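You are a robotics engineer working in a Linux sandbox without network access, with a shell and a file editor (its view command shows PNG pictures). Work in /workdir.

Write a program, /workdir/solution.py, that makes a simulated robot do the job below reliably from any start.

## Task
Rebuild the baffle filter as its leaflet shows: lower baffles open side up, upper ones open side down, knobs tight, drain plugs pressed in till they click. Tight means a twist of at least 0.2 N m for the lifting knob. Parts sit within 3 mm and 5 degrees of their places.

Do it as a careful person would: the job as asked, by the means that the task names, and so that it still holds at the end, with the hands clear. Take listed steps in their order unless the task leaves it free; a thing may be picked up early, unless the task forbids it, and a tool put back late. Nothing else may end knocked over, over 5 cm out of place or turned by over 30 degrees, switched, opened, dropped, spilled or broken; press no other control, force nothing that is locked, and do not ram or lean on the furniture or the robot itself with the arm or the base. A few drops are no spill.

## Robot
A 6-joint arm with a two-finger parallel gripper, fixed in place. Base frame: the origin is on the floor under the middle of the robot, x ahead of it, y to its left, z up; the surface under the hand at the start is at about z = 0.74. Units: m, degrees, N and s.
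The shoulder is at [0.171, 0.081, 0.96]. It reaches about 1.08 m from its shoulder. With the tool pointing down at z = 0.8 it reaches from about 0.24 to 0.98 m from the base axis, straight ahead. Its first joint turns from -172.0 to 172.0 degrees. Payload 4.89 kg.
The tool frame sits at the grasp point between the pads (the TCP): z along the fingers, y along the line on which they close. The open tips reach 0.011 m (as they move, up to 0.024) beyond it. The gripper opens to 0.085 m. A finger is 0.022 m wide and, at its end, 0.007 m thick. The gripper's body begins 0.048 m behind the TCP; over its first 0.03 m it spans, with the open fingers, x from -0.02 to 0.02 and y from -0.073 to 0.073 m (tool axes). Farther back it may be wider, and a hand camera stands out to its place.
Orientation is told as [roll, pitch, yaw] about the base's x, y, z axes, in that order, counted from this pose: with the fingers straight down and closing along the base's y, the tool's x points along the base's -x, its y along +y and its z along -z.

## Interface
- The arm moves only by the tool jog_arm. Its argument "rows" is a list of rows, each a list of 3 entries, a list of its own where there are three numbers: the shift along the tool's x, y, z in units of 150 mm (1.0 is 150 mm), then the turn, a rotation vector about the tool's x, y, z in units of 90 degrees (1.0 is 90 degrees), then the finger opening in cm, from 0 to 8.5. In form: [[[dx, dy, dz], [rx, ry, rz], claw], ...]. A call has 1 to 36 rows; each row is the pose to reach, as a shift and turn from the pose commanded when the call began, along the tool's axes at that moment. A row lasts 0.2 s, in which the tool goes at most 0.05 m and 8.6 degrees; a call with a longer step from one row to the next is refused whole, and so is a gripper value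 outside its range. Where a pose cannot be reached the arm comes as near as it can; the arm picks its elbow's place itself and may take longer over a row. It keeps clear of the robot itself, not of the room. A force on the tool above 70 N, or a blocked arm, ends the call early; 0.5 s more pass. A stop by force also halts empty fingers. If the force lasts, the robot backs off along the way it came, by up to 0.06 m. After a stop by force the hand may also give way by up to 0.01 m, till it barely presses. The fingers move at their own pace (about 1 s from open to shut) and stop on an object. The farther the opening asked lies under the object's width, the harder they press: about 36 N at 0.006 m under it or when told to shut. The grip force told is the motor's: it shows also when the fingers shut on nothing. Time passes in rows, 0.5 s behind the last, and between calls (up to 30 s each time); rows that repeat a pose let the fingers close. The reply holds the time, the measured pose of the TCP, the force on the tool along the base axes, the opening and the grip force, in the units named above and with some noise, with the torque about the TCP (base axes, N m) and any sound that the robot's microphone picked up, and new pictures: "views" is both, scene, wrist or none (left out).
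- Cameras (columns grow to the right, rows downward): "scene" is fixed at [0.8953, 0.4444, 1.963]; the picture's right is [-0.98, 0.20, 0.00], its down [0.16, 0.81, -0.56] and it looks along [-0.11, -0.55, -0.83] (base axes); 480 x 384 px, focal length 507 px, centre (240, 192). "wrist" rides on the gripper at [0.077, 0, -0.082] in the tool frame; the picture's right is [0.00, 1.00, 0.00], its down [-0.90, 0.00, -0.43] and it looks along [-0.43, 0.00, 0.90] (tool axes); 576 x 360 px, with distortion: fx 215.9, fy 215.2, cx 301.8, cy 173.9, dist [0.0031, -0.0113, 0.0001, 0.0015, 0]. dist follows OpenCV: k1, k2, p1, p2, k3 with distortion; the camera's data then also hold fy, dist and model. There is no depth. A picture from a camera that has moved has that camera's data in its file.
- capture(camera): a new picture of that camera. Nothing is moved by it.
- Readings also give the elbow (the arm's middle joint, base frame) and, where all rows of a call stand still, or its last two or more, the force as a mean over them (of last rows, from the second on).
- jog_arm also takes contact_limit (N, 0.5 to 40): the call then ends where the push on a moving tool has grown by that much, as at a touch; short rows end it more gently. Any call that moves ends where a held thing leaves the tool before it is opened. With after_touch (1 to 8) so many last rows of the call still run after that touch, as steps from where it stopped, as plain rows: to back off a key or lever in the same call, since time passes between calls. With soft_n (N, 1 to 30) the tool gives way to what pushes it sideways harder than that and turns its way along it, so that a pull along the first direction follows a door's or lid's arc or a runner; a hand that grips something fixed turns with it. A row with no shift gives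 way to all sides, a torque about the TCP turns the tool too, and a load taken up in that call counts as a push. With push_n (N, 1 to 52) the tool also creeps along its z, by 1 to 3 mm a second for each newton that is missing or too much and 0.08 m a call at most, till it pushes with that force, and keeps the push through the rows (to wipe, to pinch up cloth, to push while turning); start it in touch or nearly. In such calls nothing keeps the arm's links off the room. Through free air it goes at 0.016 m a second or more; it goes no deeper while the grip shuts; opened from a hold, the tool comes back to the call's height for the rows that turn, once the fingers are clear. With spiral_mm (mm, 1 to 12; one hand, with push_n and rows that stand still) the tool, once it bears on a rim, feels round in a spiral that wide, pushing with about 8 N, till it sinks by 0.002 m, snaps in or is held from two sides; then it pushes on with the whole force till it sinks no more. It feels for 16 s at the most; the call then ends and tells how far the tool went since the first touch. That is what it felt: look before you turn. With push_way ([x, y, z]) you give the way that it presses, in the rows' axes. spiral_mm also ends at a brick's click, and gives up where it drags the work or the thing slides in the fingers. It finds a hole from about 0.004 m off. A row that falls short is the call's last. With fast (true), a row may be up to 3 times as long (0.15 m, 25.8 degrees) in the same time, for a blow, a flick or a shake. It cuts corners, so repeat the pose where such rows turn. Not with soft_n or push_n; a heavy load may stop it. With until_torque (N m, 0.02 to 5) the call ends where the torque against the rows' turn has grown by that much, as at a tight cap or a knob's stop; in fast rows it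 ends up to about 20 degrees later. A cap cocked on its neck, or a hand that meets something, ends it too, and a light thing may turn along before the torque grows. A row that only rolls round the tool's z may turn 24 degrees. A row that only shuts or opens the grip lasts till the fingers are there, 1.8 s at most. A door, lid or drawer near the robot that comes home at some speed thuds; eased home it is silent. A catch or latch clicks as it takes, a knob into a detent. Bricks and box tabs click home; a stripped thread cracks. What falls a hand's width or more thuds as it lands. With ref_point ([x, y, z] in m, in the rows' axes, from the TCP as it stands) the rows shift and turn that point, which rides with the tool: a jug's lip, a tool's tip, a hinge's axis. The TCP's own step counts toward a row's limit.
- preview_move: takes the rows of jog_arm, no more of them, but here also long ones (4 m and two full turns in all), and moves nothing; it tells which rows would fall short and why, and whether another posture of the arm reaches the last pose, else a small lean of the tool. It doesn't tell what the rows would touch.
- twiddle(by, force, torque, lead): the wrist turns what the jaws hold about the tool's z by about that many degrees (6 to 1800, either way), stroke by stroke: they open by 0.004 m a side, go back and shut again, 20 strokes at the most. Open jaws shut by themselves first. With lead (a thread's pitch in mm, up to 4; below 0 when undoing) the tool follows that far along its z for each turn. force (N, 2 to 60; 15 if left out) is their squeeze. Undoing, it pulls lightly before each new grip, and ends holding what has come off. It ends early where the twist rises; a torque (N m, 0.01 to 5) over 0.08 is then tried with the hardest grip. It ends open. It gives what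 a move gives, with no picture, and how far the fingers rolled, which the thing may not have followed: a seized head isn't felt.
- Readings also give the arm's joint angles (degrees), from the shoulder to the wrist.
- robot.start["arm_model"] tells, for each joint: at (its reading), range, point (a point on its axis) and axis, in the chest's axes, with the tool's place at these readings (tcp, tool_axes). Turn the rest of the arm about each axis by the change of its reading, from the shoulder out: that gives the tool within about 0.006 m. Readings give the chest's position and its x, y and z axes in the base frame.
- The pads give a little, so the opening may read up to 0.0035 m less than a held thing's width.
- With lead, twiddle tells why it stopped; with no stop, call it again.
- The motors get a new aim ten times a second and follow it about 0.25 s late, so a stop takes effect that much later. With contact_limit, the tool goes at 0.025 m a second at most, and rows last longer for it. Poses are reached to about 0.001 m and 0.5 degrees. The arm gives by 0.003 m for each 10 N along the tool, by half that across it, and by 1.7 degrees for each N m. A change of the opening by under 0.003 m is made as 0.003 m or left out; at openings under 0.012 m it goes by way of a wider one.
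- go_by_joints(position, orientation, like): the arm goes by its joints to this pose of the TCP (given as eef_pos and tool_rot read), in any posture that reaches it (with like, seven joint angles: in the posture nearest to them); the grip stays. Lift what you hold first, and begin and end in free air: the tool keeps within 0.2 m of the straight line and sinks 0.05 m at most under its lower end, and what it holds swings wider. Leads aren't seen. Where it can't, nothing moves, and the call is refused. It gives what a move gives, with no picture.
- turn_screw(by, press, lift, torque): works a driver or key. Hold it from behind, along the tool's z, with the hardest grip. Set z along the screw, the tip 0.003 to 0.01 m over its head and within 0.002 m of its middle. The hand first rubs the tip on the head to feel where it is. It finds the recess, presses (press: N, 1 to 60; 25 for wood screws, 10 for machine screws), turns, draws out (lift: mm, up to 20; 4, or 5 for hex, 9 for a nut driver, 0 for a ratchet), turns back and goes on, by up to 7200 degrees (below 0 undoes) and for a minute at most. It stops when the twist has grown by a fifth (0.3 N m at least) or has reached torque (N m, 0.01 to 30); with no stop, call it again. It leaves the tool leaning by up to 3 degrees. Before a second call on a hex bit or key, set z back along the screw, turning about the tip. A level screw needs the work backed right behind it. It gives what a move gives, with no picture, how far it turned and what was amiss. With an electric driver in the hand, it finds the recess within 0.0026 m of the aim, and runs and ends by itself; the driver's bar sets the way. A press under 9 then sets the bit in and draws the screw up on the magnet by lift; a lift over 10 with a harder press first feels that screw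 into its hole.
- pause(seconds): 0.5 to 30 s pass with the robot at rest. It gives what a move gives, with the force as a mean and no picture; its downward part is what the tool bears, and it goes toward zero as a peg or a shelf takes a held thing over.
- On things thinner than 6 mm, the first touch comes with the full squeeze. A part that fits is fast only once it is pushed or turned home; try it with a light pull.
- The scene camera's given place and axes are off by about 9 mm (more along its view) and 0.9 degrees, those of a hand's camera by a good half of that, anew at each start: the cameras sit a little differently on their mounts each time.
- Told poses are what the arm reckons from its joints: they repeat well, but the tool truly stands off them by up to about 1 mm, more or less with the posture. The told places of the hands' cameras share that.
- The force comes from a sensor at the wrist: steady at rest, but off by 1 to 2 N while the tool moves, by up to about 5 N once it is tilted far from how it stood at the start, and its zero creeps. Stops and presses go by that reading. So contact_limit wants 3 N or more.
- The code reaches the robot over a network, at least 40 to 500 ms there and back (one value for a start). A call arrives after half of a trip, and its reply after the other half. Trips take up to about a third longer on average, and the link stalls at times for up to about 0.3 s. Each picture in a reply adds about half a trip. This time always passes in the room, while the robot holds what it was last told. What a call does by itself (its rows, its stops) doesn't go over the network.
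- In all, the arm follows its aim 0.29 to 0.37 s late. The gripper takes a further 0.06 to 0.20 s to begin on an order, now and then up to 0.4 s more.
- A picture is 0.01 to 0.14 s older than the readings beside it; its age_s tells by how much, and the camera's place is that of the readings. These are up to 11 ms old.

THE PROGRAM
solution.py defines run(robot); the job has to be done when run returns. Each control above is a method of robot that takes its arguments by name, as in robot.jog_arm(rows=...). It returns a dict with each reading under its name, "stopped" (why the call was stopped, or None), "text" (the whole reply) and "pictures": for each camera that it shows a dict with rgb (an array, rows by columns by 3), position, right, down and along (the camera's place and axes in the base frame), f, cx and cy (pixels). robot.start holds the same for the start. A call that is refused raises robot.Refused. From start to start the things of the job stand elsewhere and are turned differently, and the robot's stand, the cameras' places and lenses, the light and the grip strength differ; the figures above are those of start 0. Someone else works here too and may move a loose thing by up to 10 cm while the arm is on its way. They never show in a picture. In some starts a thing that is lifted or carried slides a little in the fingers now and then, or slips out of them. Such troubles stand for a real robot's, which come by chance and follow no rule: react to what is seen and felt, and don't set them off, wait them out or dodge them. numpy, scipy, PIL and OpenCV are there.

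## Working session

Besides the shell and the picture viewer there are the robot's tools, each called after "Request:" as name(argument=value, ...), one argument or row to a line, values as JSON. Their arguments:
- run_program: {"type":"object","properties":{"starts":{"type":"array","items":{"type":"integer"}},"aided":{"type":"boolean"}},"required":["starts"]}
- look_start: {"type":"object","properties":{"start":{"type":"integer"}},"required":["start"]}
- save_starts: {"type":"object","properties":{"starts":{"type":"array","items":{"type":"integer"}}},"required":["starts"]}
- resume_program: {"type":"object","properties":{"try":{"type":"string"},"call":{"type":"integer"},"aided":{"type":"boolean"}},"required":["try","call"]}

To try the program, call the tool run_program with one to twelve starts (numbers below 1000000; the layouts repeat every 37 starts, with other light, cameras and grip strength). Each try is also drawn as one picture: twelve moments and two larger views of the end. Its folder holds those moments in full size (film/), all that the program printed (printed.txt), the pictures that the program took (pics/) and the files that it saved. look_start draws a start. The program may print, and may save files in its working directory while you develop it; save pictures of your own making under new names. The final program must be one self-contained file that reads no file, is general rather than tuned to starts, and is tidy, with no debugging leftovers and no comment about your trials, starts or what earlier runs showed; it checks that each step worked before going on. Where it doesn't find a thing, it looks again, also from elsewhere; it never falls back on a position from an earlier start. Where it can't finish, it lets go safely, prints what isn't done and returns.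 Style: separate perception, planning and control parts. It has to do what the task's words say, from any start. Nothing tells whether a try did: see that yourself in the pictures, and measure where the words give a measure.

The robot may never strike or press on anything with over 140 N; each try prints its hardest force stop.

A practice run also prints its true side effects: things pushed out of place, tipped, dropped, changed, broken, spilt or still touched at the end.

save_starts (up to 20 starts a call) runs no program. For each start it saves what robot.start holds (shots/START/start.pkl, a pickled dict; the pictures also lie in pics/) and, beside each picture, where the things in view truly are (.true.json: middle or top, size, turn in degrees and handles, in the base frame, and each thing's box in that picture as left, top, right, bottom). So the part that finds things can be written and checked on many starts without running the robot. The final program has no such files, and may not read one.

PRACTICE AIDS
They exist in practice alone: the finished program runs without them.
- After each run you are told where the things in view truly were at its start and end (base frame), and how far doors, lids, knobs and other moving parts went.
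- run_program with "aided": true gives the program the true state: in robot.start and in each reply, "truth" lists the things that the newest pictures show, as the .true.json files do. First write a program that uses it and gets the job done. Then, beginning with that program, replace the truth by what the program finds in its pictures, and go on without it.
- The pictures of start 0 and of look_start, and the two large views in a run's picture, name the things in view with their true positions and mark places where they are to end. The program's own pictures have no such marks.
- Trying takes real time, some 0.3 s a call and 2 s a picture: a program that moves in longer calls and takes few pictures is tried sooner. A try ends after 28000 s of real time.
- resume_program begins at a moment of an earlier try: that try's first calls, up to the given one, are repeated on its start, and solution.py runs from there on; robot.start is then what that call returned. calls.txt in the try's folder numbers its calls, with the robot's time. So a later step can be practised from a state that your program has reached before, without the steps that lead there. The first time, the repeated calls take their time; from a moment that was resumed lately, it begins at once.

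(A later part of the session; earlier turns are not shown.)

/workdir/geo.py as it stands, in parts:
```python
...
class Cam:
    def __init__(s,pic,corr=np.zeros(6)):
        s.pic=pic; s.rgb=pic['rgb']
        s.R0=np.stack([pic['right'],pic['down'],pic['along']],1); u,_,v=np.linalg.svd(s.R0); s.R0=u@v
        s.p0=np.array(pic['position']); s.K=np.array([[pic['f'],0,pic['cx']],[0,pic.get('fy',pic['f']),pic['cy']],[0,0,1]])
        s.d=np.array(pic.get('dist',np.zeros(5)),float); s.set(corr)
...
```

View /workdir/v/a.png

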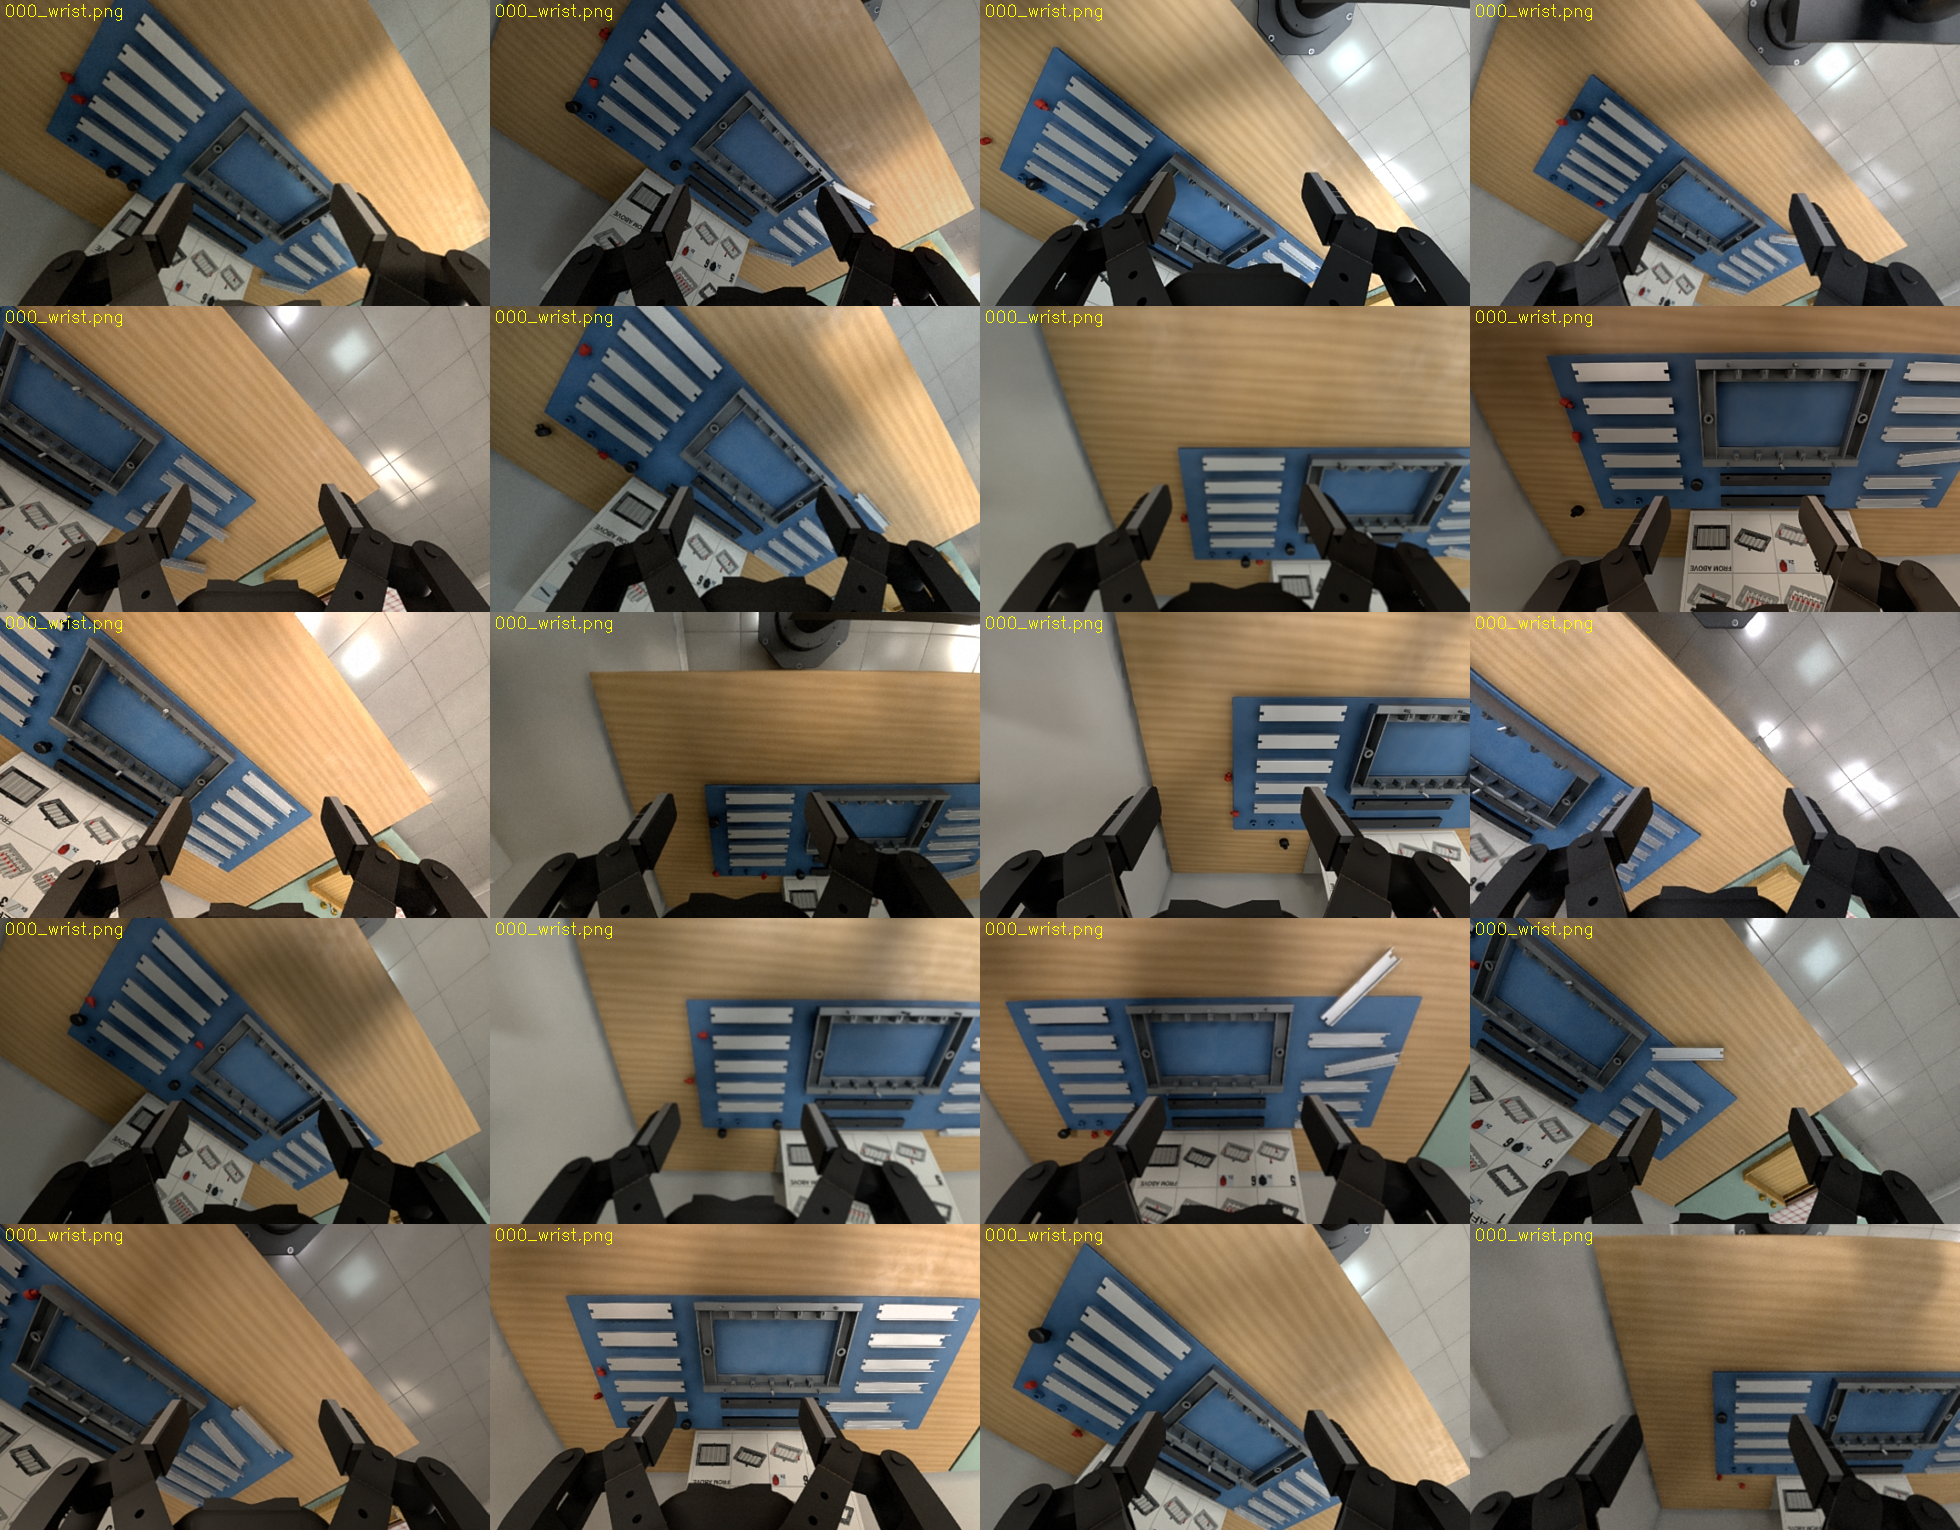

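```bash
mkdir -p /workdir/src; cd /workdir/src; cat > a_geometry.py <<'E'
"""Rebuilds the baffle filter: lower baffles, upper baffles, keeper bars, knobs, plugs.

The file has five parts:
  Geometry    rigid poses and the shapes of the parts, the bench and the hand
  Perception  finding the bench, the frame and the parts by fitting their edges to pictures
  Planning    reach, clearance, grasps, places to set a part down and ways between them
  Control     the calls to the robot
  Job         the steps of the leaflet, each checked before the next

Lengths are in metres and angles in degrees; shapes are drawn in millimetres.
A pose is a 4 x 4 matrix in the base frame unless its name says otherwise.
"""
from collections import namedtuple
from dataclasses import dataclass
from functools import cached_property, lru_cache
from itertools import product

import cv2
import numpy as np
from scipy.optimize import linprog
from scipy.spatial import ConvexHull
from scipy.spatial.transform import Rotation

# =====================================================================================
# Geometry
# =====================================================================================

MM = 0.001
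UP = np.array([0.0, 0.0, 1.0])
FINGERS_DOWN = np.diag([-1.0, 1.0, -1.0, 1.0])


def make_pose(position=(0, 0, 0), axes=np.eye(3)):
    """A pose, or a stack of poses, from positions and axes."""
    position, axes = np.asarray(position, float), np.asarray(axes, float)
    pose = np.zeros(np.broadcast_shapes(position.shape[:-1], axes.shape[:-2]) + (4, 4))
    pose[..., :3, :3], pose[..., :3, 3], pose[..., 3, 3] = axes, position, 1
    return pose


def shift(x=0.0, y=0.0, z=0.0):
    return make_pose(np.stack(np.broadcast_arrays(x, y, z), -1))


def spin(axis, degrees):
    vector = np.multiply.outer(degrees, np.eye(3)["xyz".index(axis)])
    return make_pose(axes=Rotation.from_rotvec(vector, degrees=True).as_matrix())


def inverse(pose):
    return np.linalg.inv(pose)


def carry(pose, points):
    """Points given in a pose's own axes, told in the axes that the pose is given in."""
    return np.asarray(points) @ pose[:3, :3].T + pose[:3, 3]


def unit(vectors):
    return vectors / np.maximum(np.linalg.norm(vectors, axis=-1, keepdims=True), 1e-12)


def dot(a, b):
    return (a * b).sum(-1)


def angle_between(a, b):
    return np.degrees(np.arccos(np.clip(dot(unit(a), unit(b)), -1, 1)))


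def distance(a, b):
    return np.linalg.norm(a[..., :3, 3] - b[..., :3, 3], axis=-1)


def nudged(pose, step):
    """The pose shifted by step[:3] and turned about its origin by step[3:] (radians)."""
    return make_pose(pose[:3, 3] + step[:3], Rotation.from_rotvec(step[3:]).as_matrix() @ pose[:3, :3])


def step_between(start, goal):
    """The step that nudges one pose into another."""
    turn = Rotation.from_matrix(goal[:3, :3] @ start[:3, :3].T).as_rotvec()
    return np.r_[goal[:3, 3] - start[:3, 3], turn]


def aligning(a, b):
    """The least rotation that brings direction a onto direction b."""
    return Rotation.from_rotvec(unit(np.cross(a, b)) * angle_between(a, b), degrees=True).as_matrix()


def box(x0, x1, y0, y1, z0, z1):
    return np.array(list(product((x0, x1), (y0, y1), (z0, z1))), float)


def turned(profile, x=0.0, y=0.0, sides=20):
    """Corners of a body turned about an upright axis, from its (radius, height) profile."""
    angles = np.arange(sides) * 2 * np.pi / sides
    return np.array([(x + r * np.cos(a), y + r * np.sin(a), z) for r, z in profile for a in angles])


def with_twins(solids):
    """The solids and their copies, half a turn about z."""
    return [np.array(solid, float) * sign for solid in solids for sign in ((1, 1, 1), (-1, -1, 1))]


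class Shape:
    """A union of convex solids, with sample points along the edges that a camera can see.

    Holes are drawn as solids too; they show their rim and hide nothing.
    """

    def __init__(self, solids, holes=(), spacing=1.5):
        pieces = [self._sample(np.asarray(corners) * MM, spacing * MM) for corners in (*solids, *holes)]
        bodies = pieces[:len(solids)]
        self.corners = [np.asarray(corners) * MM for corners in solids]
        self.outlines = [np.vstack([corners, edges[:, 0]]) for corners, (_, edges) in zip(self.corners, bodies)]
        self.planes = np.vstack([planes for planes, _ in bodies]).astype(np.float32)
        self.first_planes = np.cumsum([0] + [len(planes) for planes, _ in bodies[:-1]])
        edges = [edges[~self._flush(edges)] for _, edges in bodies]
        for _, rim in pieces[len(solids):]:
            edges.append(rim[(np.abs(rim[:, 2:, 2]) > 0.99).any(1)])
        self.points, self.tangents, self.normals_a, self.normals_b = np.vstack(edges).transpose(1, 0, 2)
        self.creased = dot(self.normals_a, self.normals_b) < 0.85

    @staticmethod
    def _sample(corners, spacing):
        """The faces of a convex solid, and (point, tangent, normal, normal) along its edges."""
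        hull = ConvexHull(corners)
        face = (hull.equations[:, :3] @ hull.equations[:, :3].T > 0.9995).argmax(1)
        samples = []
        for i, neighbours in enumerate(hull.neighbors):
            for opposite, j in enumerate(neighbours):
                if j > i and face[i] != face[j]:
                    a, b = corners[np.delete(hull.simplices[i], opposite)]
                    count = max(1, round((np.linalg.norm(b - a) / spacing) ** 0.7))
                    rest = (unit(b - a), hull.equations[i, :3], hull.equations[j, :3])
                    samples += [(a + (b - a) * (k + 0.5) / count, *rest) for k in range(count)]
        return hull.equations[np.unique(face)], np.array(samples)

    def _flush(self, edges):
        """Which edge samples lie where two solids run smoothly into each other."""
        points, _, a, b = edges.transpose(1, 0, 2)
        flush = np.zeros(len(points), bool)
        for normal, other in ((a, b), (b, a)):
            outward = unit(other - normal * dot(normal, other)[:, None]) * 0.2 * MM
            above = points + normal * 0.05 * MM
            flush |= self.contains(above - outward) & ~self.contains(above + outward)
        return flush

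    def contains(self, points):
        heights = points @ self.planes[:, :3].T + self.planes[:, 3]
        return (np.maximum.reduceat(heights, self.first_planes, axis=1) < 0).any(1)

    def hides(self, points, eye):
        """Which points this shape hides from the eye; both are in the shape's own axes."""
        normals, offsets = self.planes[:, :3].T, self.planes[:, 3] + 0.03 * MM
        near = (points + unit(eye - points) * 0.3 * MM).astype(np.float32) @ normals + offsets
        fall = near - (eye.astype(np.float32) @ normals + offsets)
        crossing = near / np.where(np.abs(fall) < 1e-9, 1e-9, fall)
        enters = np.maximum.reduceat(np.where(fall > -1e-9, crossing, 0), self.first_planes, axis=1)
        leaves = np.minimum.reduceat(np.where(fall > -1e-9, 1, crossing), self.first_planes, axis=1)
        return (np.maximum(enters, 0) < np.minimum(leaves, 1)).any(1)

    def visible(self, eye):
        """Indices of the edge samples that show as outlines or creases from the eye."""
        a, b = (dot(eye - self.points, normals) > 0 for normals in (self.normals_a, self.normals_b))
        index = np.flatnonzero((a != b) | (self.creased & a))
        return index[~self.hides(self.points[index], eye)]


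def frame_shape():
    """The frame: x along it, y across it, z up from its underside."""
    solids = [
        [(x, y, z) for x in (-164, 164) for y, z in ((86, 0), (102, 0), (102, 28), (88, 28), (86, 24))],
        box(-130.6, 130.6, 66, 86, 0, 6),
        [(x, y, z) for y in (-86, 86) for x, z in ((130.6, 0), (135, 0), (135, 22), (132.6, 22), (130.6, 16.5))],
        box(160.6, 164, -86, 86, 0, 22),
        box(135, 160.6, -86, 86, 0, 3),
        turned([(9.15, 3), (9.15, 22)], x=147.4),
        turned([(2.95, 28), (2.95, 50)], y=94, sides=10),
    ]
    for x in (-110, 110):
        solids.append(turned([(2.9, 28), (2.9, 40), (1.9, 42)], x, 94, sides=10))
    for x in range(-92, 93, 46):
        post, tab = ((7.15, 6), (7.15, 20), (5.15, 26)), ((2.7, 26), (1.3, 32))
        for start, profile in ((72, post), (79, tab)):
            solids.append([(x + side * w, y, z) for side in (-1, 1) for y in (start, 86) for w, z in profile])
    return Shape(with_twins(solids), with_twins([turned([(5.45, 19), (5.45, 22)], x=147.4)]), spacing=2.5)


FRAME = frame_shape()

# The bench: x toward the leaflet, y to the left, z up from the middle of the mat's top.
MAT_SIZE = np.array([355, 870]) * MM
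MAT_THICKNESS = 10 * MM
TABLE_HEIGHT = 0.74
TABLE_FRONT, BACK_WALL, RIGHT_WALL, TABLE_LEFT = -0.44, 0.377, -0.62, 0.65
MAT = Shape([box(-177.5, 177.5, -435, 435, -10, 0)])
HOLDERS = Shape([turned([(3, 0), (3, 9)], 151.5, y, sides=8) for y in (-225, -275)]
                + [turned([(8, 0), (8, 12)], 151.5, y, sides=12) for y in (-335, -385)])
LEAFLET_FOOT, LEAFLET_HALF_WIDTH, LEAFLET_SLOPE = 0.190, 0.212, 1.6
LEAFLET = Shape([[(x, y, z) for y in (-212, 212) for x, z in ((190, -10), (377, -10), (377, 290))]], spacing=4)

Kind = namedtuple("Kind", "name shape round")

# Each part has its origin where it is held, and z up as it finally sits; a baffle opens toward z.
BAFFLE = Kind("baffle", Shape(
    with_twins([box(-85, 85, 13.7, 15, -7, 7), box(-85, 85, 3.25, 13.7, -7, -5.7)])
    + [box(-77, 77, -3.25, 3.25, -7, -5.7)]), round=False)
BAR = Kind("keeper bar", Shape(
    [box(-128, 128, -14.8, 14.8, -5.4, 5.4)],
    [turned([(3.65, 2), (3.65, 5.4)], x, 7.7, sides=16) for x in (-110, 0, 110)]), round=False)
KNOB = Kind("knob", Shape(
    [turned([(11, -8.5), (13.7, -6), (13.7, 6), (11, 9)]), turned([(6.3, -18), (6.3, -8.5)])]), round=True)
PLUG = Kind("drain plug", Shape(
    [turned([(7.9, -6.1), (7.9, 6.1)]), turned([(2.9, -15.2), (4.2, -13), (4.2, -6.1)])]), round=True)


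@dataclass(eq=False)
class Thing:
    """Something with a shape at a pose. A loose part also keeps the views that it was measured in."""
    shape: Shape
    pose: np.ndarray
    kind: Kind = None
    views: tuple = ()

    @property
    def position(self):
        return self.pose[:3, 3]

    def hides(self, points, eye):
        into = inverse(self.pose)
        return self.shape.hides(carry(into, points), carry(into, eye))


def tip_depth(opening):
    """How far the fingertips stand out beyond the TCP at this opening."""
    return np.sqrt(0.0575 ** 2 - (opening / 2 - 0.0057) ** 2) - 0.033


def finger_solids(opening):
    """Pads and linkages of both fingers in the tool's axes (mm)."""
    face, tip = opening / 2 / MM, tip_depth(opening) / MM
    swing = np.arcsin(0.037 / 0.0575) - np.arcsin((opening / 2 - 0.0057) / 0.0575)
    knuckle = np.array([30.6 + 31.5 * np.cos(swing), -87.3 + 31.5 * np.sin(swing)])

    def slab(half_width, outline):
        return [(x, y, z) for x in (-half_width, half_width) for y, z in outline]

    return with_twins([
        box(-11, 11, face, face + 7.5, tip - 37.5, tip),
        slab(11, [(face + 7.5, tip - 16), (face + 13, tip - 22), (face + 15, tip - 40), (face, tip - 40)]),
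        slab(14, [(face + 2, tip - 39), (face + 28, tip - 45), (knuckle[0] + 8, knuckle[1] + 3),
                  (knuckle[0] + 6, knuckle[1] - 8), (25, -90)]),
        slab(19.5, [(face + 1, tip - 43), (face + 12, tip - 39), (20, -80), (7, -76)]),
    ])


PALM = [box(-20, 20, -36, 36, -90, -72), turned([(30, -78), (41, -92), (41, -185)], sides=16)]
HAND_CAMERA = [box(56, 108, -24, 24, -118, -68), box(35, 70, -10, 10, -128, -95)]
HAND_BLOCK = [box(-66, -35, -20, 20, -132, -84)]


@lru_cache(maxsize=None)
def hand_shape(opening_mm):
    return Shape(finger_solids(opening_mm * MM) + PALM, spacing=6)
E
cat > b_view.py <<'E'


# =====================================================================================
# Perception
# =====================================================================================

MAT_WARMTH, WOOD_WARMTH = -0.66, 0.52    # log(red / blue) of mat and table; the parts are near 0


def told_camera(picture):
    left, _, right = np.linalg.svd(np.stack([picture[axis] for axis in ("right", "down", "along")], 1))
    return make_pose(picture["position"], left @ right)


class View:
    """A picture with the pose of its camera. A wrist view also knows the hand in front of the lens."""

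    def __init__(self, picture, camera, hand=None):
        self.rgb, self.camera, self.hand = picture["rgb"], camera, hand
        self.focal = np.array([picture["f"], picture.get("fy", picture["f"])])
        self.centre = np.array([picture["cx"], picture["cy"]]) - 0.5
        self.distortion = np.array(picture.get("dist", np.zeros(5)), float)
        self.hand_margin = 4

    @property
    def eye(self):
        return self.camera[:3, 3]

    def move_camera(self, camera, hand_margin=4):
        self.camera, self.hand_margin = camera, hand_margin
        self.__dict__.pop("clear", None)

    def project(self, points):
        """Pixels of points in the base frame; what the lens cannot see lands far outside."""
        local = (points - self.eye) @ self.camera[:3, :3]
        depth = np.maximum(local[..., 2], 1e-4)
        x, y = local[..., 0] / depth, local[..., 1] / depth
        k1, k2, p1, p2, k3 = self.distortion
        r2 = x * x + y * y
        inner = np.minimum(r2, 3.5)
        gain = 1 + inner * (k1 + inner * (k2 + inner * k3))
        u = x * gain + 2 * p1 * x * y * inner / np.maximum(r2, 1e-12) + p2 * (inner + 2 * np.minimum(x * x, 3.5))
        v = y * gain + 2 * p2 * x * y * inner / np.maximum(r2, 1e-12) + p1 * (inner + 2 * np.minimum(y * y, 3.5))
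        return np.clip(np.stack([u, v], -1) * self.focal + self.centre, -5000, 5000)

    def sample(self, image, pixels):
        """An image of this view's size, read at a table of pixels."""
        pixels = pixels.astype(np.float32)
        return cv2.remap(image, pixels[..., 0], pixels[..., 1], cv2.INTER_LINEAR)

    def shows(self, pixels):
        """Which pixels lie inside the picture and clear of the hand."""
        return self.sample(self.clear, pixels[None])[0] > 0.99 if len(pixels) else np.zeros(0, bool)

    def silhouette(self, things, grow=0):
        mask = np.zeros(self.rgb.shape[:2], np.uint8)
        for thing in things:
            for outline in thing.shape.outlines:
                points = carry(thing.pose, outline)
                points = points[(points - self.eye) @ self.camera[:3, 2] > 5 * MM]
                if len(points) > 2:
                    hull = cv2.convexHull(np.round(self.project(points) * 8).astype(np.int32))
                    cv2.fillConvexPoly(mask, hull, 1, shift=3)
        disc = cv2.getStructuringElement(cv2.MORPH_ELLIPSE, (2 * grow + 1, 2 * grow + 1))
        return cv2.dilate(mask, disc) > 0

    @cached_property
    def clear(self):
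        clear = np.zeros(self.rgb.shape[:2], np.float32)
        clear[3:-3, 3:-3] = 1
        if self.hand is not None:
            clear[self.silhouette([self.hand], self.hand_margin)] = 0
        return clear

    @cached_property
    def smooth(self):
        """The picture on a scale that gives dark and bright edges a like weight."""
        return 10 * np.sqrt(cv2.GaussianBlur(self.rgb.astype(np.float32), (0, 0), 0.7) + 10)

    @cached_property
    def grain(self):
        slope = np.linalg.norm(self.smooth[:, 1:] - self.smooth[:, :-1], axis=2)
        return float(np.median(slope))

    @cached_property
    def colour(self):
        """Log brightness, warmth (red over blue) and redness (red over green) of each pixel."""
        red, green, blue = np.log(cv2.GaussianBlur(self.rgb.astype(np.float32), (0, 0), 0.9) + 6).transpose(2, 0, 1)
        return (red + green + blue) / 3, red - blue, red - green


# Edge samples of a shape (own axes) with the picture edges found next to them.
Matches = namedtuple("Matches", "points pixels normals strength")

# What is known of a pose beforehand: spreads of shift and turn along the given axes.
Prior = namedtuple("Prior", "pose axes shift turn")


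def match_edges(view, shape, pose, reach, blockers=()):
    """For each edge sample in sight, the most likely picture edge within reach (pixels) across it."""
    index = shape.visible(carry(inverse(pose), view.eye))
    points = carry(pose, shape.points[index])
    pixels = view.project(points)
    along = view.project(points + shape.tangents[index] @ pose[:3, :3].T * 0.1 * MM) - pixels
    keep = np.flatnonzero(view.shows(pixels) & (np.linalg.norm(along, axis=1) > 0.01))
    for thing in blockers:
        keep = keep[~thing.hides(points[keep], view.eye)]
    if not len(keep):
        return Matches(np.zeros((0, 3)), np.zeros((0, 2)), np.zeros((0, 2)), np.zeros(0))
    pixels, along = pixels[keep], unit(along[keep])
    normals = along[:, ::-1] * (-1, 1)
    offsets = np.arange(-reach - 1, reach + 1.01, 0.5)
    across = pixels[:, None] + offsets[:, None] * normals[:, None]
    profile = sum(view.sample(view.smooth, across + side * along[:, None]) for side in (-1, 0, 1)) / 3
    slope = np.linalg.norm(profile[:, 2:] - profile[:, :-2], axis=2) / view.grain
    offsets, inner = offsets[2:-2], slope[:, 1:-1]
    peaks = (inner >= slope[:, :-2]) & (inner > slope[:, 2:])
    merit = peaks * np.sqrt(inner) * np.exp(-(offsets / reach) ** 2)
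    best, rows = merit.argmax(1), np.arange(len(keep))
    before, peak, after = (slope[rows, best + k] for k in range(3))
    found = offsets[best] + 0.25 * np.clip((before - after) / np.minimum(before - 2 * peak + after, -1e-6), -1, 1)
    strength = np.clip((peak - 1.3) / 2, 0, 1) * (merit.max(1) > 0)
    return Matches(shape.points[index[keep]], pixels + normals * found[:, None], normals, strength)


def edge_misses(view, matches, pose):
    """How far (pixels) each sample lies off its edge, and how that changes as the sample shifts."""
    points = carry(pose, matches.points)
    misses = dot(view.project(points) - matches.pixels, matches.normals)
    local = (points - view.eye) @ view.camera[:3, :3]
    pull = matches.normals * view.focal / local[:, 2:]
    slopes = np.c_[pull, -dot(pull, local[:, :2]) / local[:, 2]] @ view.camera[:3, :3].T
    return points, misses, slopes


def robust_weights(matches, misses, reach):
    return matches.strength / (1 + (3 * misses / reach) ** 2)


def prior_information(prior):
    axes = np.kron(np.eye(2), prior.axes)
    return axes @ np.diag(np.r_[np.array(prior.shift) * MM, np.radians(prior.turn)] ** -2.0) @ axes.T


def fit_pose(shape, views, prior, reaches=(4, 2.5, 1.5), blockers=(), start=None):
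    """The pose that lays the shape's edges onto the pictures' edges."""
    pose, information = prior.pose if start is None else start, prior_information(prior)
    for reach in reaches:
        found = [(view, match_edges(view, shape, pose, reach, blockers)) for view in views]
        for _ in range(3):
            normal, pull = information.copy(), information @ step_between(pose, prior.pose)
            for view, matches in found:
                points, misses, slopes = edge_misses(view, matches, pose)
                rows = np.c_[slopes, np.cross(points - pose[:3, 3], slopes)]
                weighted = rows.T * robust_weights(matches, misses, reach)
                normal, pull = normal + weighted @ rows, pull - weighted @ misses
            pose = nudged(pose, np.linalg.solve(normal, pull))
    return pose


def edge_support(view, shape, pose, blockers=()):
    """The edge samples in sight (own axes) and how well a picture edge bears each one out (0 to 1)."""
    matches = match_edges(view, shape, pose, 2, blockers)
    misses = edge_misses(view, matches, pose)[1]
    return matches.points, matches.strength * np.exp(-(misses / 1.1) ** 2)


class TopView:
    """A view redrawn as a map of one level plane."""

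    def __init__(self, view, centre, half_size, cell):
        self.view, self.centre, self.cell = view, centre, cell
        x, y = (np.arange(-half, half, cell) for half in half_size)
        self.local = np.stack(np.broadcast_arrays(x[None], y[:, None], 0.0), -1)
        self.points = carry(centre, self.local)
        self.pixels = view.project(self.points)
        self.seen = self.draw(view.clear) > 0.99

    def draw(self, image):
        return self.view.sample(image.astype(np.float32), self.pixels)

    def rectangle(self, size, yaw, radius):
        """A rectangle about the middle of a square stamp."""
        offsets = np.arange(-radius, radius + 1) * self.cell
        cos, sin = np.cos(np.radians(yaw)), np.sin(np.radians(yaw))
        along, across = offsets * cos + offsets[:, None] * sin, offsets[:, None] * cos - offsets * sin
        inside = np.minimum(size[0] / 2 - np.abs(along), size[1] / 2 - np.abs(across))
        return np.clip(inside / self.cell + 0.5, 0, 1).astype(np.float32)

    def search(self, evidence, layers, yaws):
        """Best score and yaw, cell by cell, of a stamp made of nested (size, weight) rectangles.

        Each weight is spread over the part of its rectangle that the one before leaves free.
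        """
        radius = int(np.hypot(*layers[-1][0]) / 2 / self.cell) + 1
        best, best_yaw = np.full(evidence.shape, -np.inf), np.zeros(evidence.shape)
        for yaw in yaws:
            stamp, inner = 0, 0
            for size, weight in layers:
                outer = self.rectangle(size, yaw, radius)
                stamp, inner = stamp + (outer - inner) * weight / (outer - inner).sum(), outer
            score = cv2.filter2D(evidence.astype(np.float32), -1, stamp, borderType=cv2.BORDER_CONSTANT)
            best_yaw[score > best] = yaw
            best = np.maximum(best, score)
        return best, best_yaw

    def best_pose(self, scores, yaws):
        cell = np.unravel_index(scores.argmax(), scores.shape)
        return self.centre @ shift(*self.local[cell]) @ spin("z", yaws[cell])
E
cd ..; cat > build.sh <<'E'
#!/bin/bash
cd /workdir; cat src/[a-y]_*.py > prog.py
if [ "$1" = final ]; then cp prog.py solution.py; elif [ -n "$1" ]; then cat prog.py hooks/rec.py hooks/$1.py > solution.py; fi
E
chmod +x build.sh; mkdir -p hooks; ./build.sh
cat > dv.py <<'E'
from prog import *
import pickle,glob,time,json,sys
np.set_printoptions(precision=4,suppress=True,linewidth=200)
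def load(f): return pickle.load(open(f,'rb'))
def canvas(view,s=2,g=0.7): return cv2.resize(((view.rgb[:,:,::-1]/255.)**g*255).astype('uint8'),None,fx=s,fy=s,interpolation=cv2.INTER_CUBIC)
def draw(img,view,shape,pose,col=(0,255,0),r=1):
    s=img.shape[0]/view.rgb.shape[0]
    i=shape.visible(carry(inverse(pose),view.eye)); uv=view.project(carry(pose,shape.points[i]))
    for u in (uv+.5)*s-.5: cv2.circle(img,tuple(np.round(u).astype(int)),r,col,-1)
    return img
def outline(img,mask,col=(0,0,255)):
    m=cv2.resize(mask.astype('uint8'),img.shape[1::-1],interpolation=cv2.INTER_NEAREST); cs,_=cv2.findContours(m,cv2.RETR_LIST,cv2.CHAIN_APPROX_NONE); cv2.drawContours(img,cs,-1,col,1); return img
def sheet(ims,cols,out='v/a.png'):
    H=max(i.shape[0] for i in ims);W=max(i.shape[1] for i in ims)
    ims=[cv2.copyMakeBorder(i,0,H-i.shape[0],0,W-i.shape[1],cv2.BORDER_CONSTANT) for i in ims]
    while len(ims)%cols: ims.append(np.zeros_like(ims[0]))
    cv2.imwrite('/workdir/'+out,np.vstack([np.hstack(ims[i:i+cols]) for i in range(0,len(ims),cols)]))
def tool_of(r): return make_pose(r['eef_pos'],Rotation.from_euler('xyz',r['tool_rot'],degrees=True).as_matrix())@FINGERS_DOWN
def true_bench(s):
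    T=json.load(open(f'/workdir/shots/{s%37}/pics/000_scene.true.json'))['things']
    up=[t for t in T if t['name']=='baffle' and t['tilt']==180]
    c=np.mean([t['centre'] for t in up],0); yaw=(up[0]['yaw']+270)%180-90
    f=shift(*c)@spin('z',yaw)@shift(-0.036,0.3,-0.007)
    return f@shift(0.0625),f@spin('z',90),T
E
cat > t.py <<'E'
from dv import *
t=time.time(); cr=np.load('corr5.npy'); C=make_pose(cr[:3],Rotation.from_rotvec(cr[3:]).as_matrix())
b,f,_=true_bench(5); ims=[]
for g in ['007_start5/s01_hand','007_start5/s06_overplug','007_start5/s12_held60','007_start5/s16_overpress','006_start5/s17_over','006_start5/s13_over']:
    r=load('runs/'+g+'.pkl'); p=r['pictures']['wrist']; v=View(p,told_camera(p)@C,Thing(hand_shape(round(r['gripper_width']*1000)),tool_of(r)))
    im=canvas(v,1.7,0.5); outline(im,v.silhouette([v.hand]))
    for sh,po in((FRAME,f),(MAT,b),(HOLDERS,b),(LEAFLET,b)): draw(im,v,sh,po)
    ims.append(im); print(v.grain)
print(time.time()-t,len(FRAME.points),len(FRAME.planes),len(BAFFLE.shape.points),len(KNOB.shape.points)); sheet(ims,2)
E
time python3 t.py
```

```text
0.7411301732063293
0.7808899879455566
1.1418287754058838
0.8318799734115601
1.1265792846679688
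1.1272656917572021
0.2209911346435547 2348 360 324 440
real	0m0.953s
user	0m1.163s
sys	0m0.149s
```

View /workdir/v/a.png

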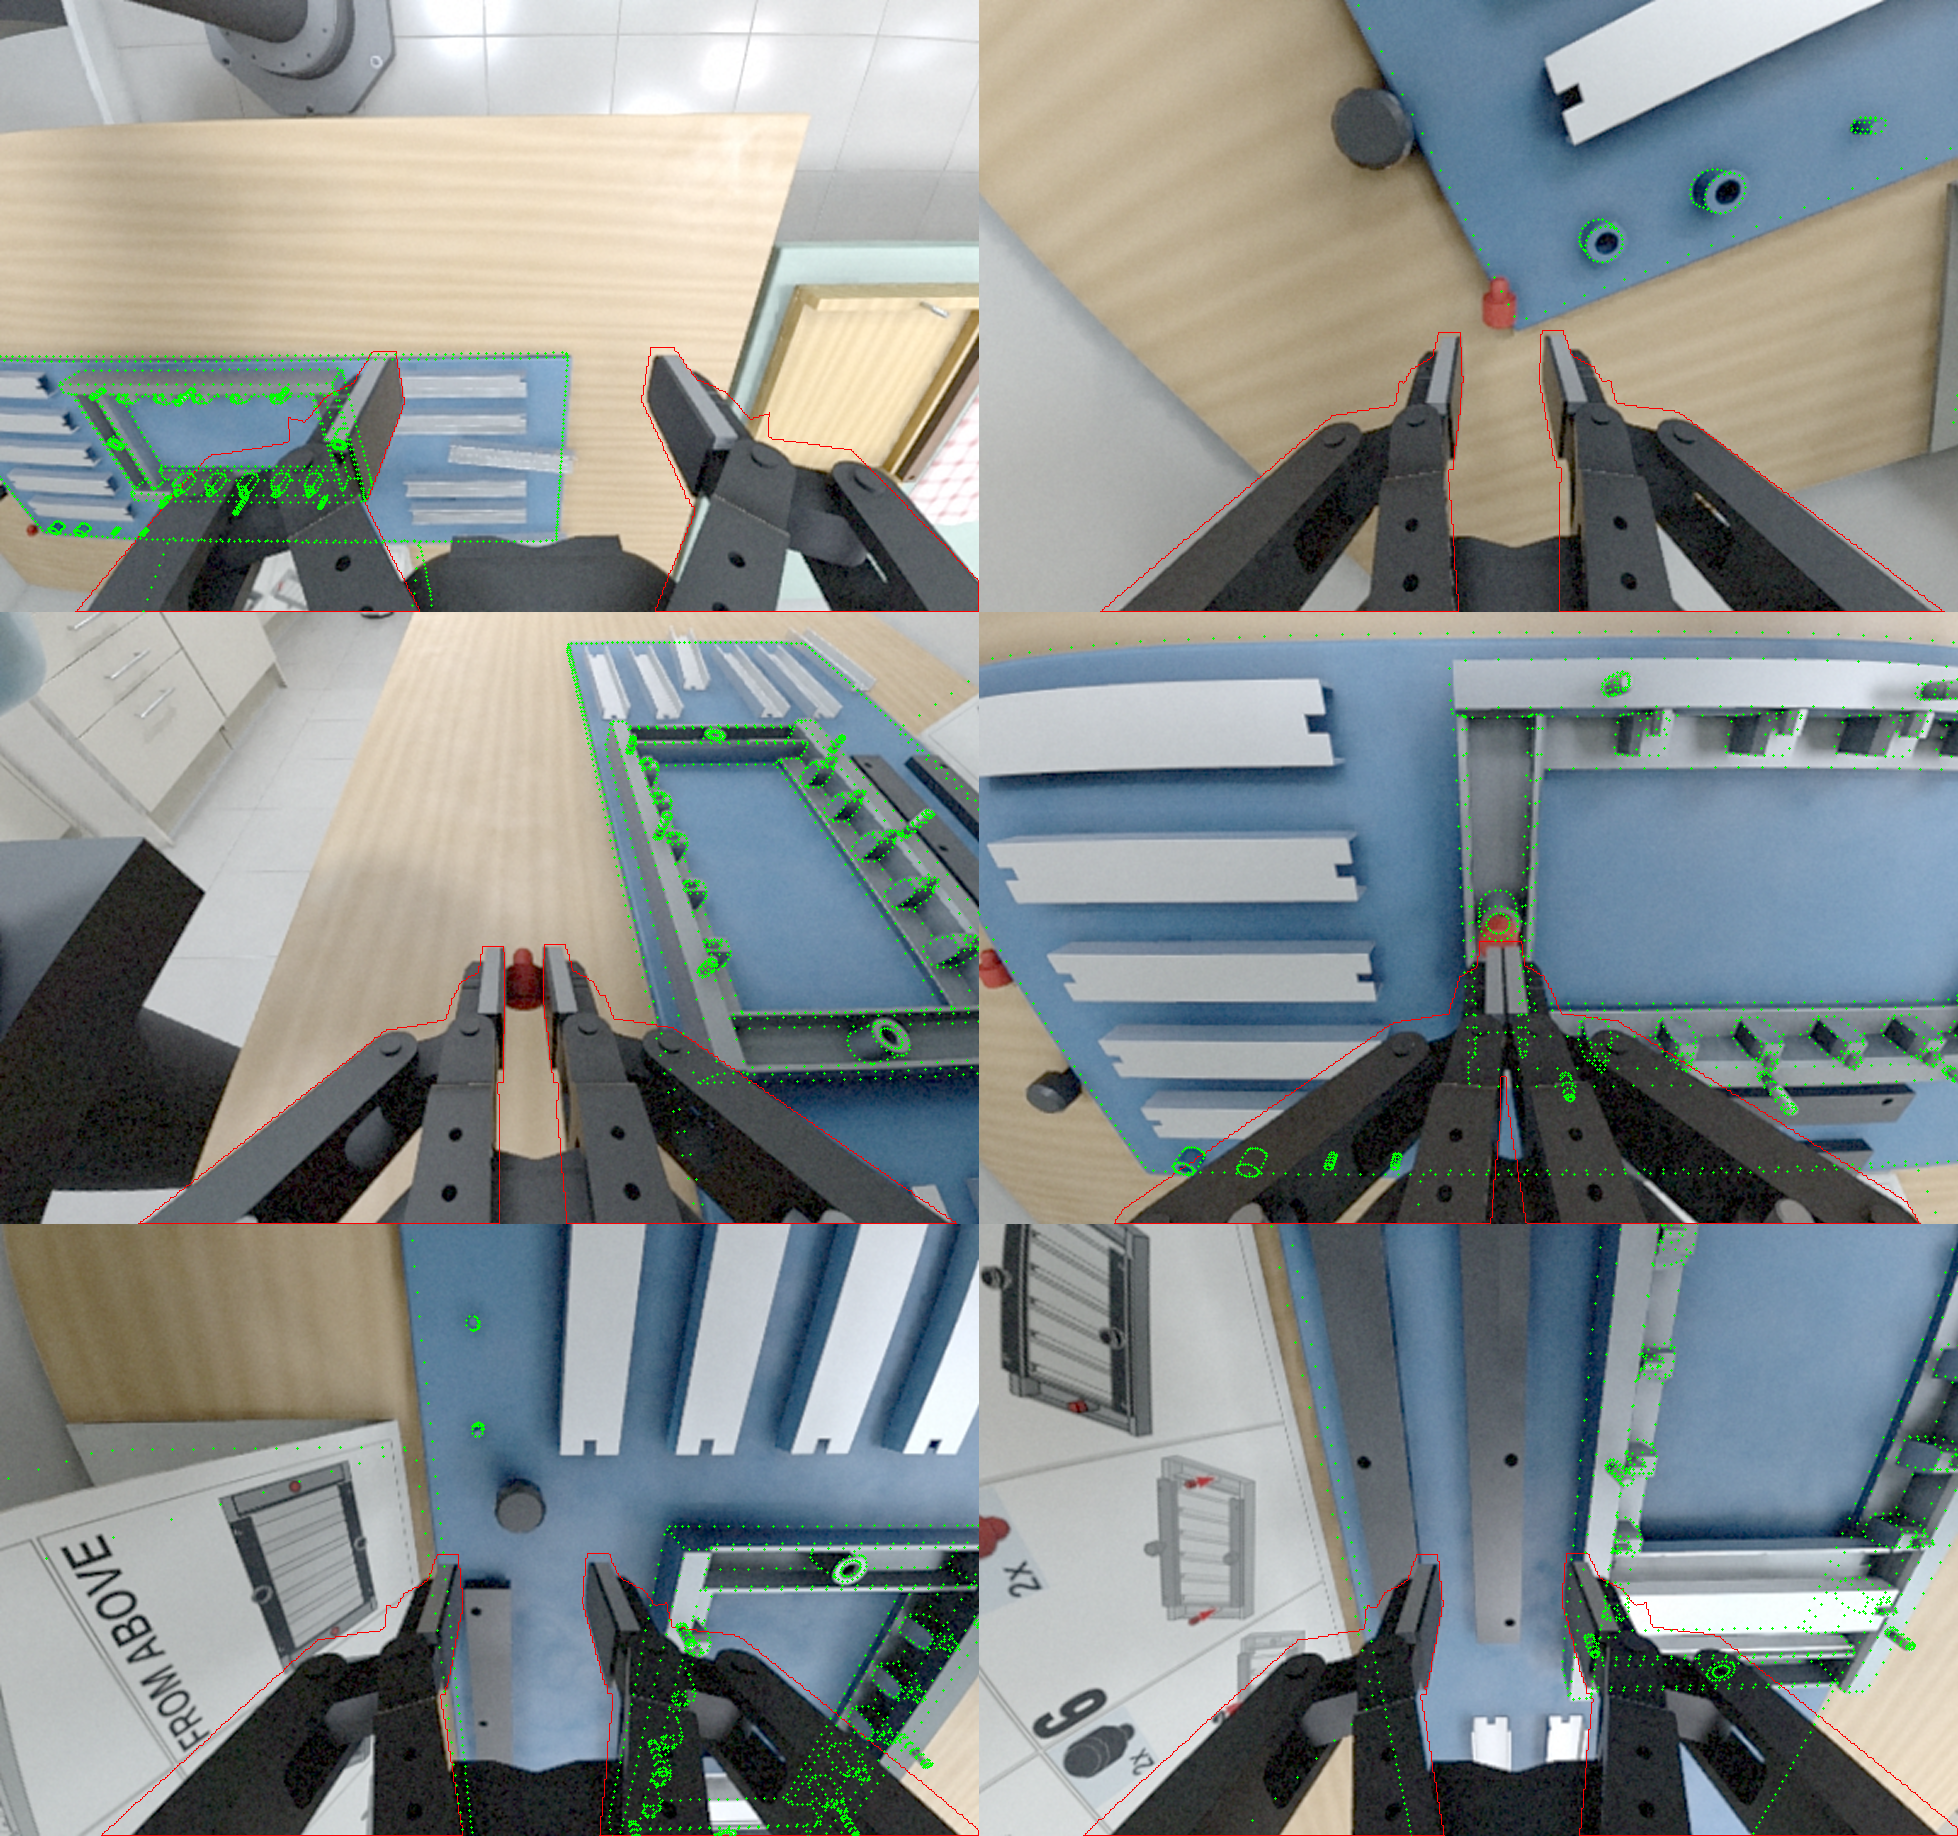

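```bash
cd /workdir; cat > t.py <<'E'
from dv import *
from scipy.optimize import least_squares
cr=np.load('corr5.npy'); C=make_pose(cr[:3],Rotation.from_rotvec(cr[3:]).as_matrix())
b,f,_=true_bench(5); V=[]
for g in sorted(glob.glob('runs/00[67]_start5/s*.pkl')):
    r=load(g); p=r['pictures']['wrist']; v=View(p,told_camera(p)@C,Thing(hand_shape(round(r['gripper_width']*1000)),tool_of(r))); V.append(v)
for g in sorted(glob.glob('runs/00[45]_start5/*.pkl')):
    r=load(g); p=r['pic']; v=View(p,told_camera(p)@C,Thing(hand_shape(85),make_pose(*r['pose']))); V.append(v)
fp=fit_pose(FRAME,V[::3],Prior(f,np.eye(3),(5,5,5),(1,1,1))); print(step_between(f,fp))
def dims(build,x,reaches,pose):
    x=np.array(x,float)
    for reach in reaches:
        sh=build(x); M=[(v,match_edges(v,sh,pose,reach,[Thing(FRAME,f)])) for v in V]
        c0=np.vstack(sh.corners); A=np.c_[c0,np.ones(len(c0))]; D=[np.linalg.lstsq(A,np.vstack(build(x+e).corners)-c0,rcond=None)[0] for e in np.eye(len(x))]
        def F(d):
            o=[]
            for v,m in M:
                P=m.points+np.c_[m.points,np.ones(len(m.points))]@np.tensordot(d,D,1)
                o.append(m.strength*edge_misses(v,m._replace(points=P),pose)[1])
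            return np.concatenate(o+[d*0.1])
        r=least_squares(F,x*0,loss='cauchy',f_scale=reach/3); x=x+r.x; print(reach,x.round(1),np.median(abs(r.fun[r.fun!=0])))
    return x
dims(lambda x:Shape([box(x[0],x[1],x[2],x[3],-10,x[4])]),[-177.5,180,-438,435,0],(6,4,3,2,1.5),b)
dims(lambda x:Shape([[(u,y,z) for y in(x[0],x[1]) for u,z in((x[2],-10),(x[2]+.5,-10),(x[3],x[4]),(x[3]+.5,x[4]))]]),[-222,222,192,340,265],(25,15,8,5,3,2,1.5),b)
E
time python3 t.py
```

```text
[-0.0002  0.0013  0.0005  0.0005 -0.0005  0.0002]
6 [-176.2  182.4 -437.9  440.1   -0.3] 0.476367291739817
4 [-176.   182.5 -437.9  440.2   -0.3] 0.36833338604109256
3 [-176.   182.5 -437.9  440.3   -0.3] 0.35130759902797154
2 [-176.   182.5 -437.9  440.3   -0.4] 0.3270269256432283
1.5 [-176.   182.5 -437.9  440.3   -0.4] 0.31595811867501333
25 [-223.2  203.3  200.2  331.6  263.4] 3.5223078244174717
15 [-227.   193.8  199.8  339.6  257.5] 2.1139821515991635
8 [-228.3  193.2  199.1  342.2  256.8] 1.5834022290521657
5 [-228.3  193.   198.6  342.1  257. ] 1.210503844803546
3 [-228.2  192.8  198.1  342.3  257. ] 1.0271791091964808
2 [-228.2  192.7  197.6  342.8  256.8] 0.8229710026846044
1.5 [-228.2  192.6  197.4  342.9  256.8] 0.6644613607542749
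real	0m6.181s
user	0m6.808s
sys	0m0.576s
```

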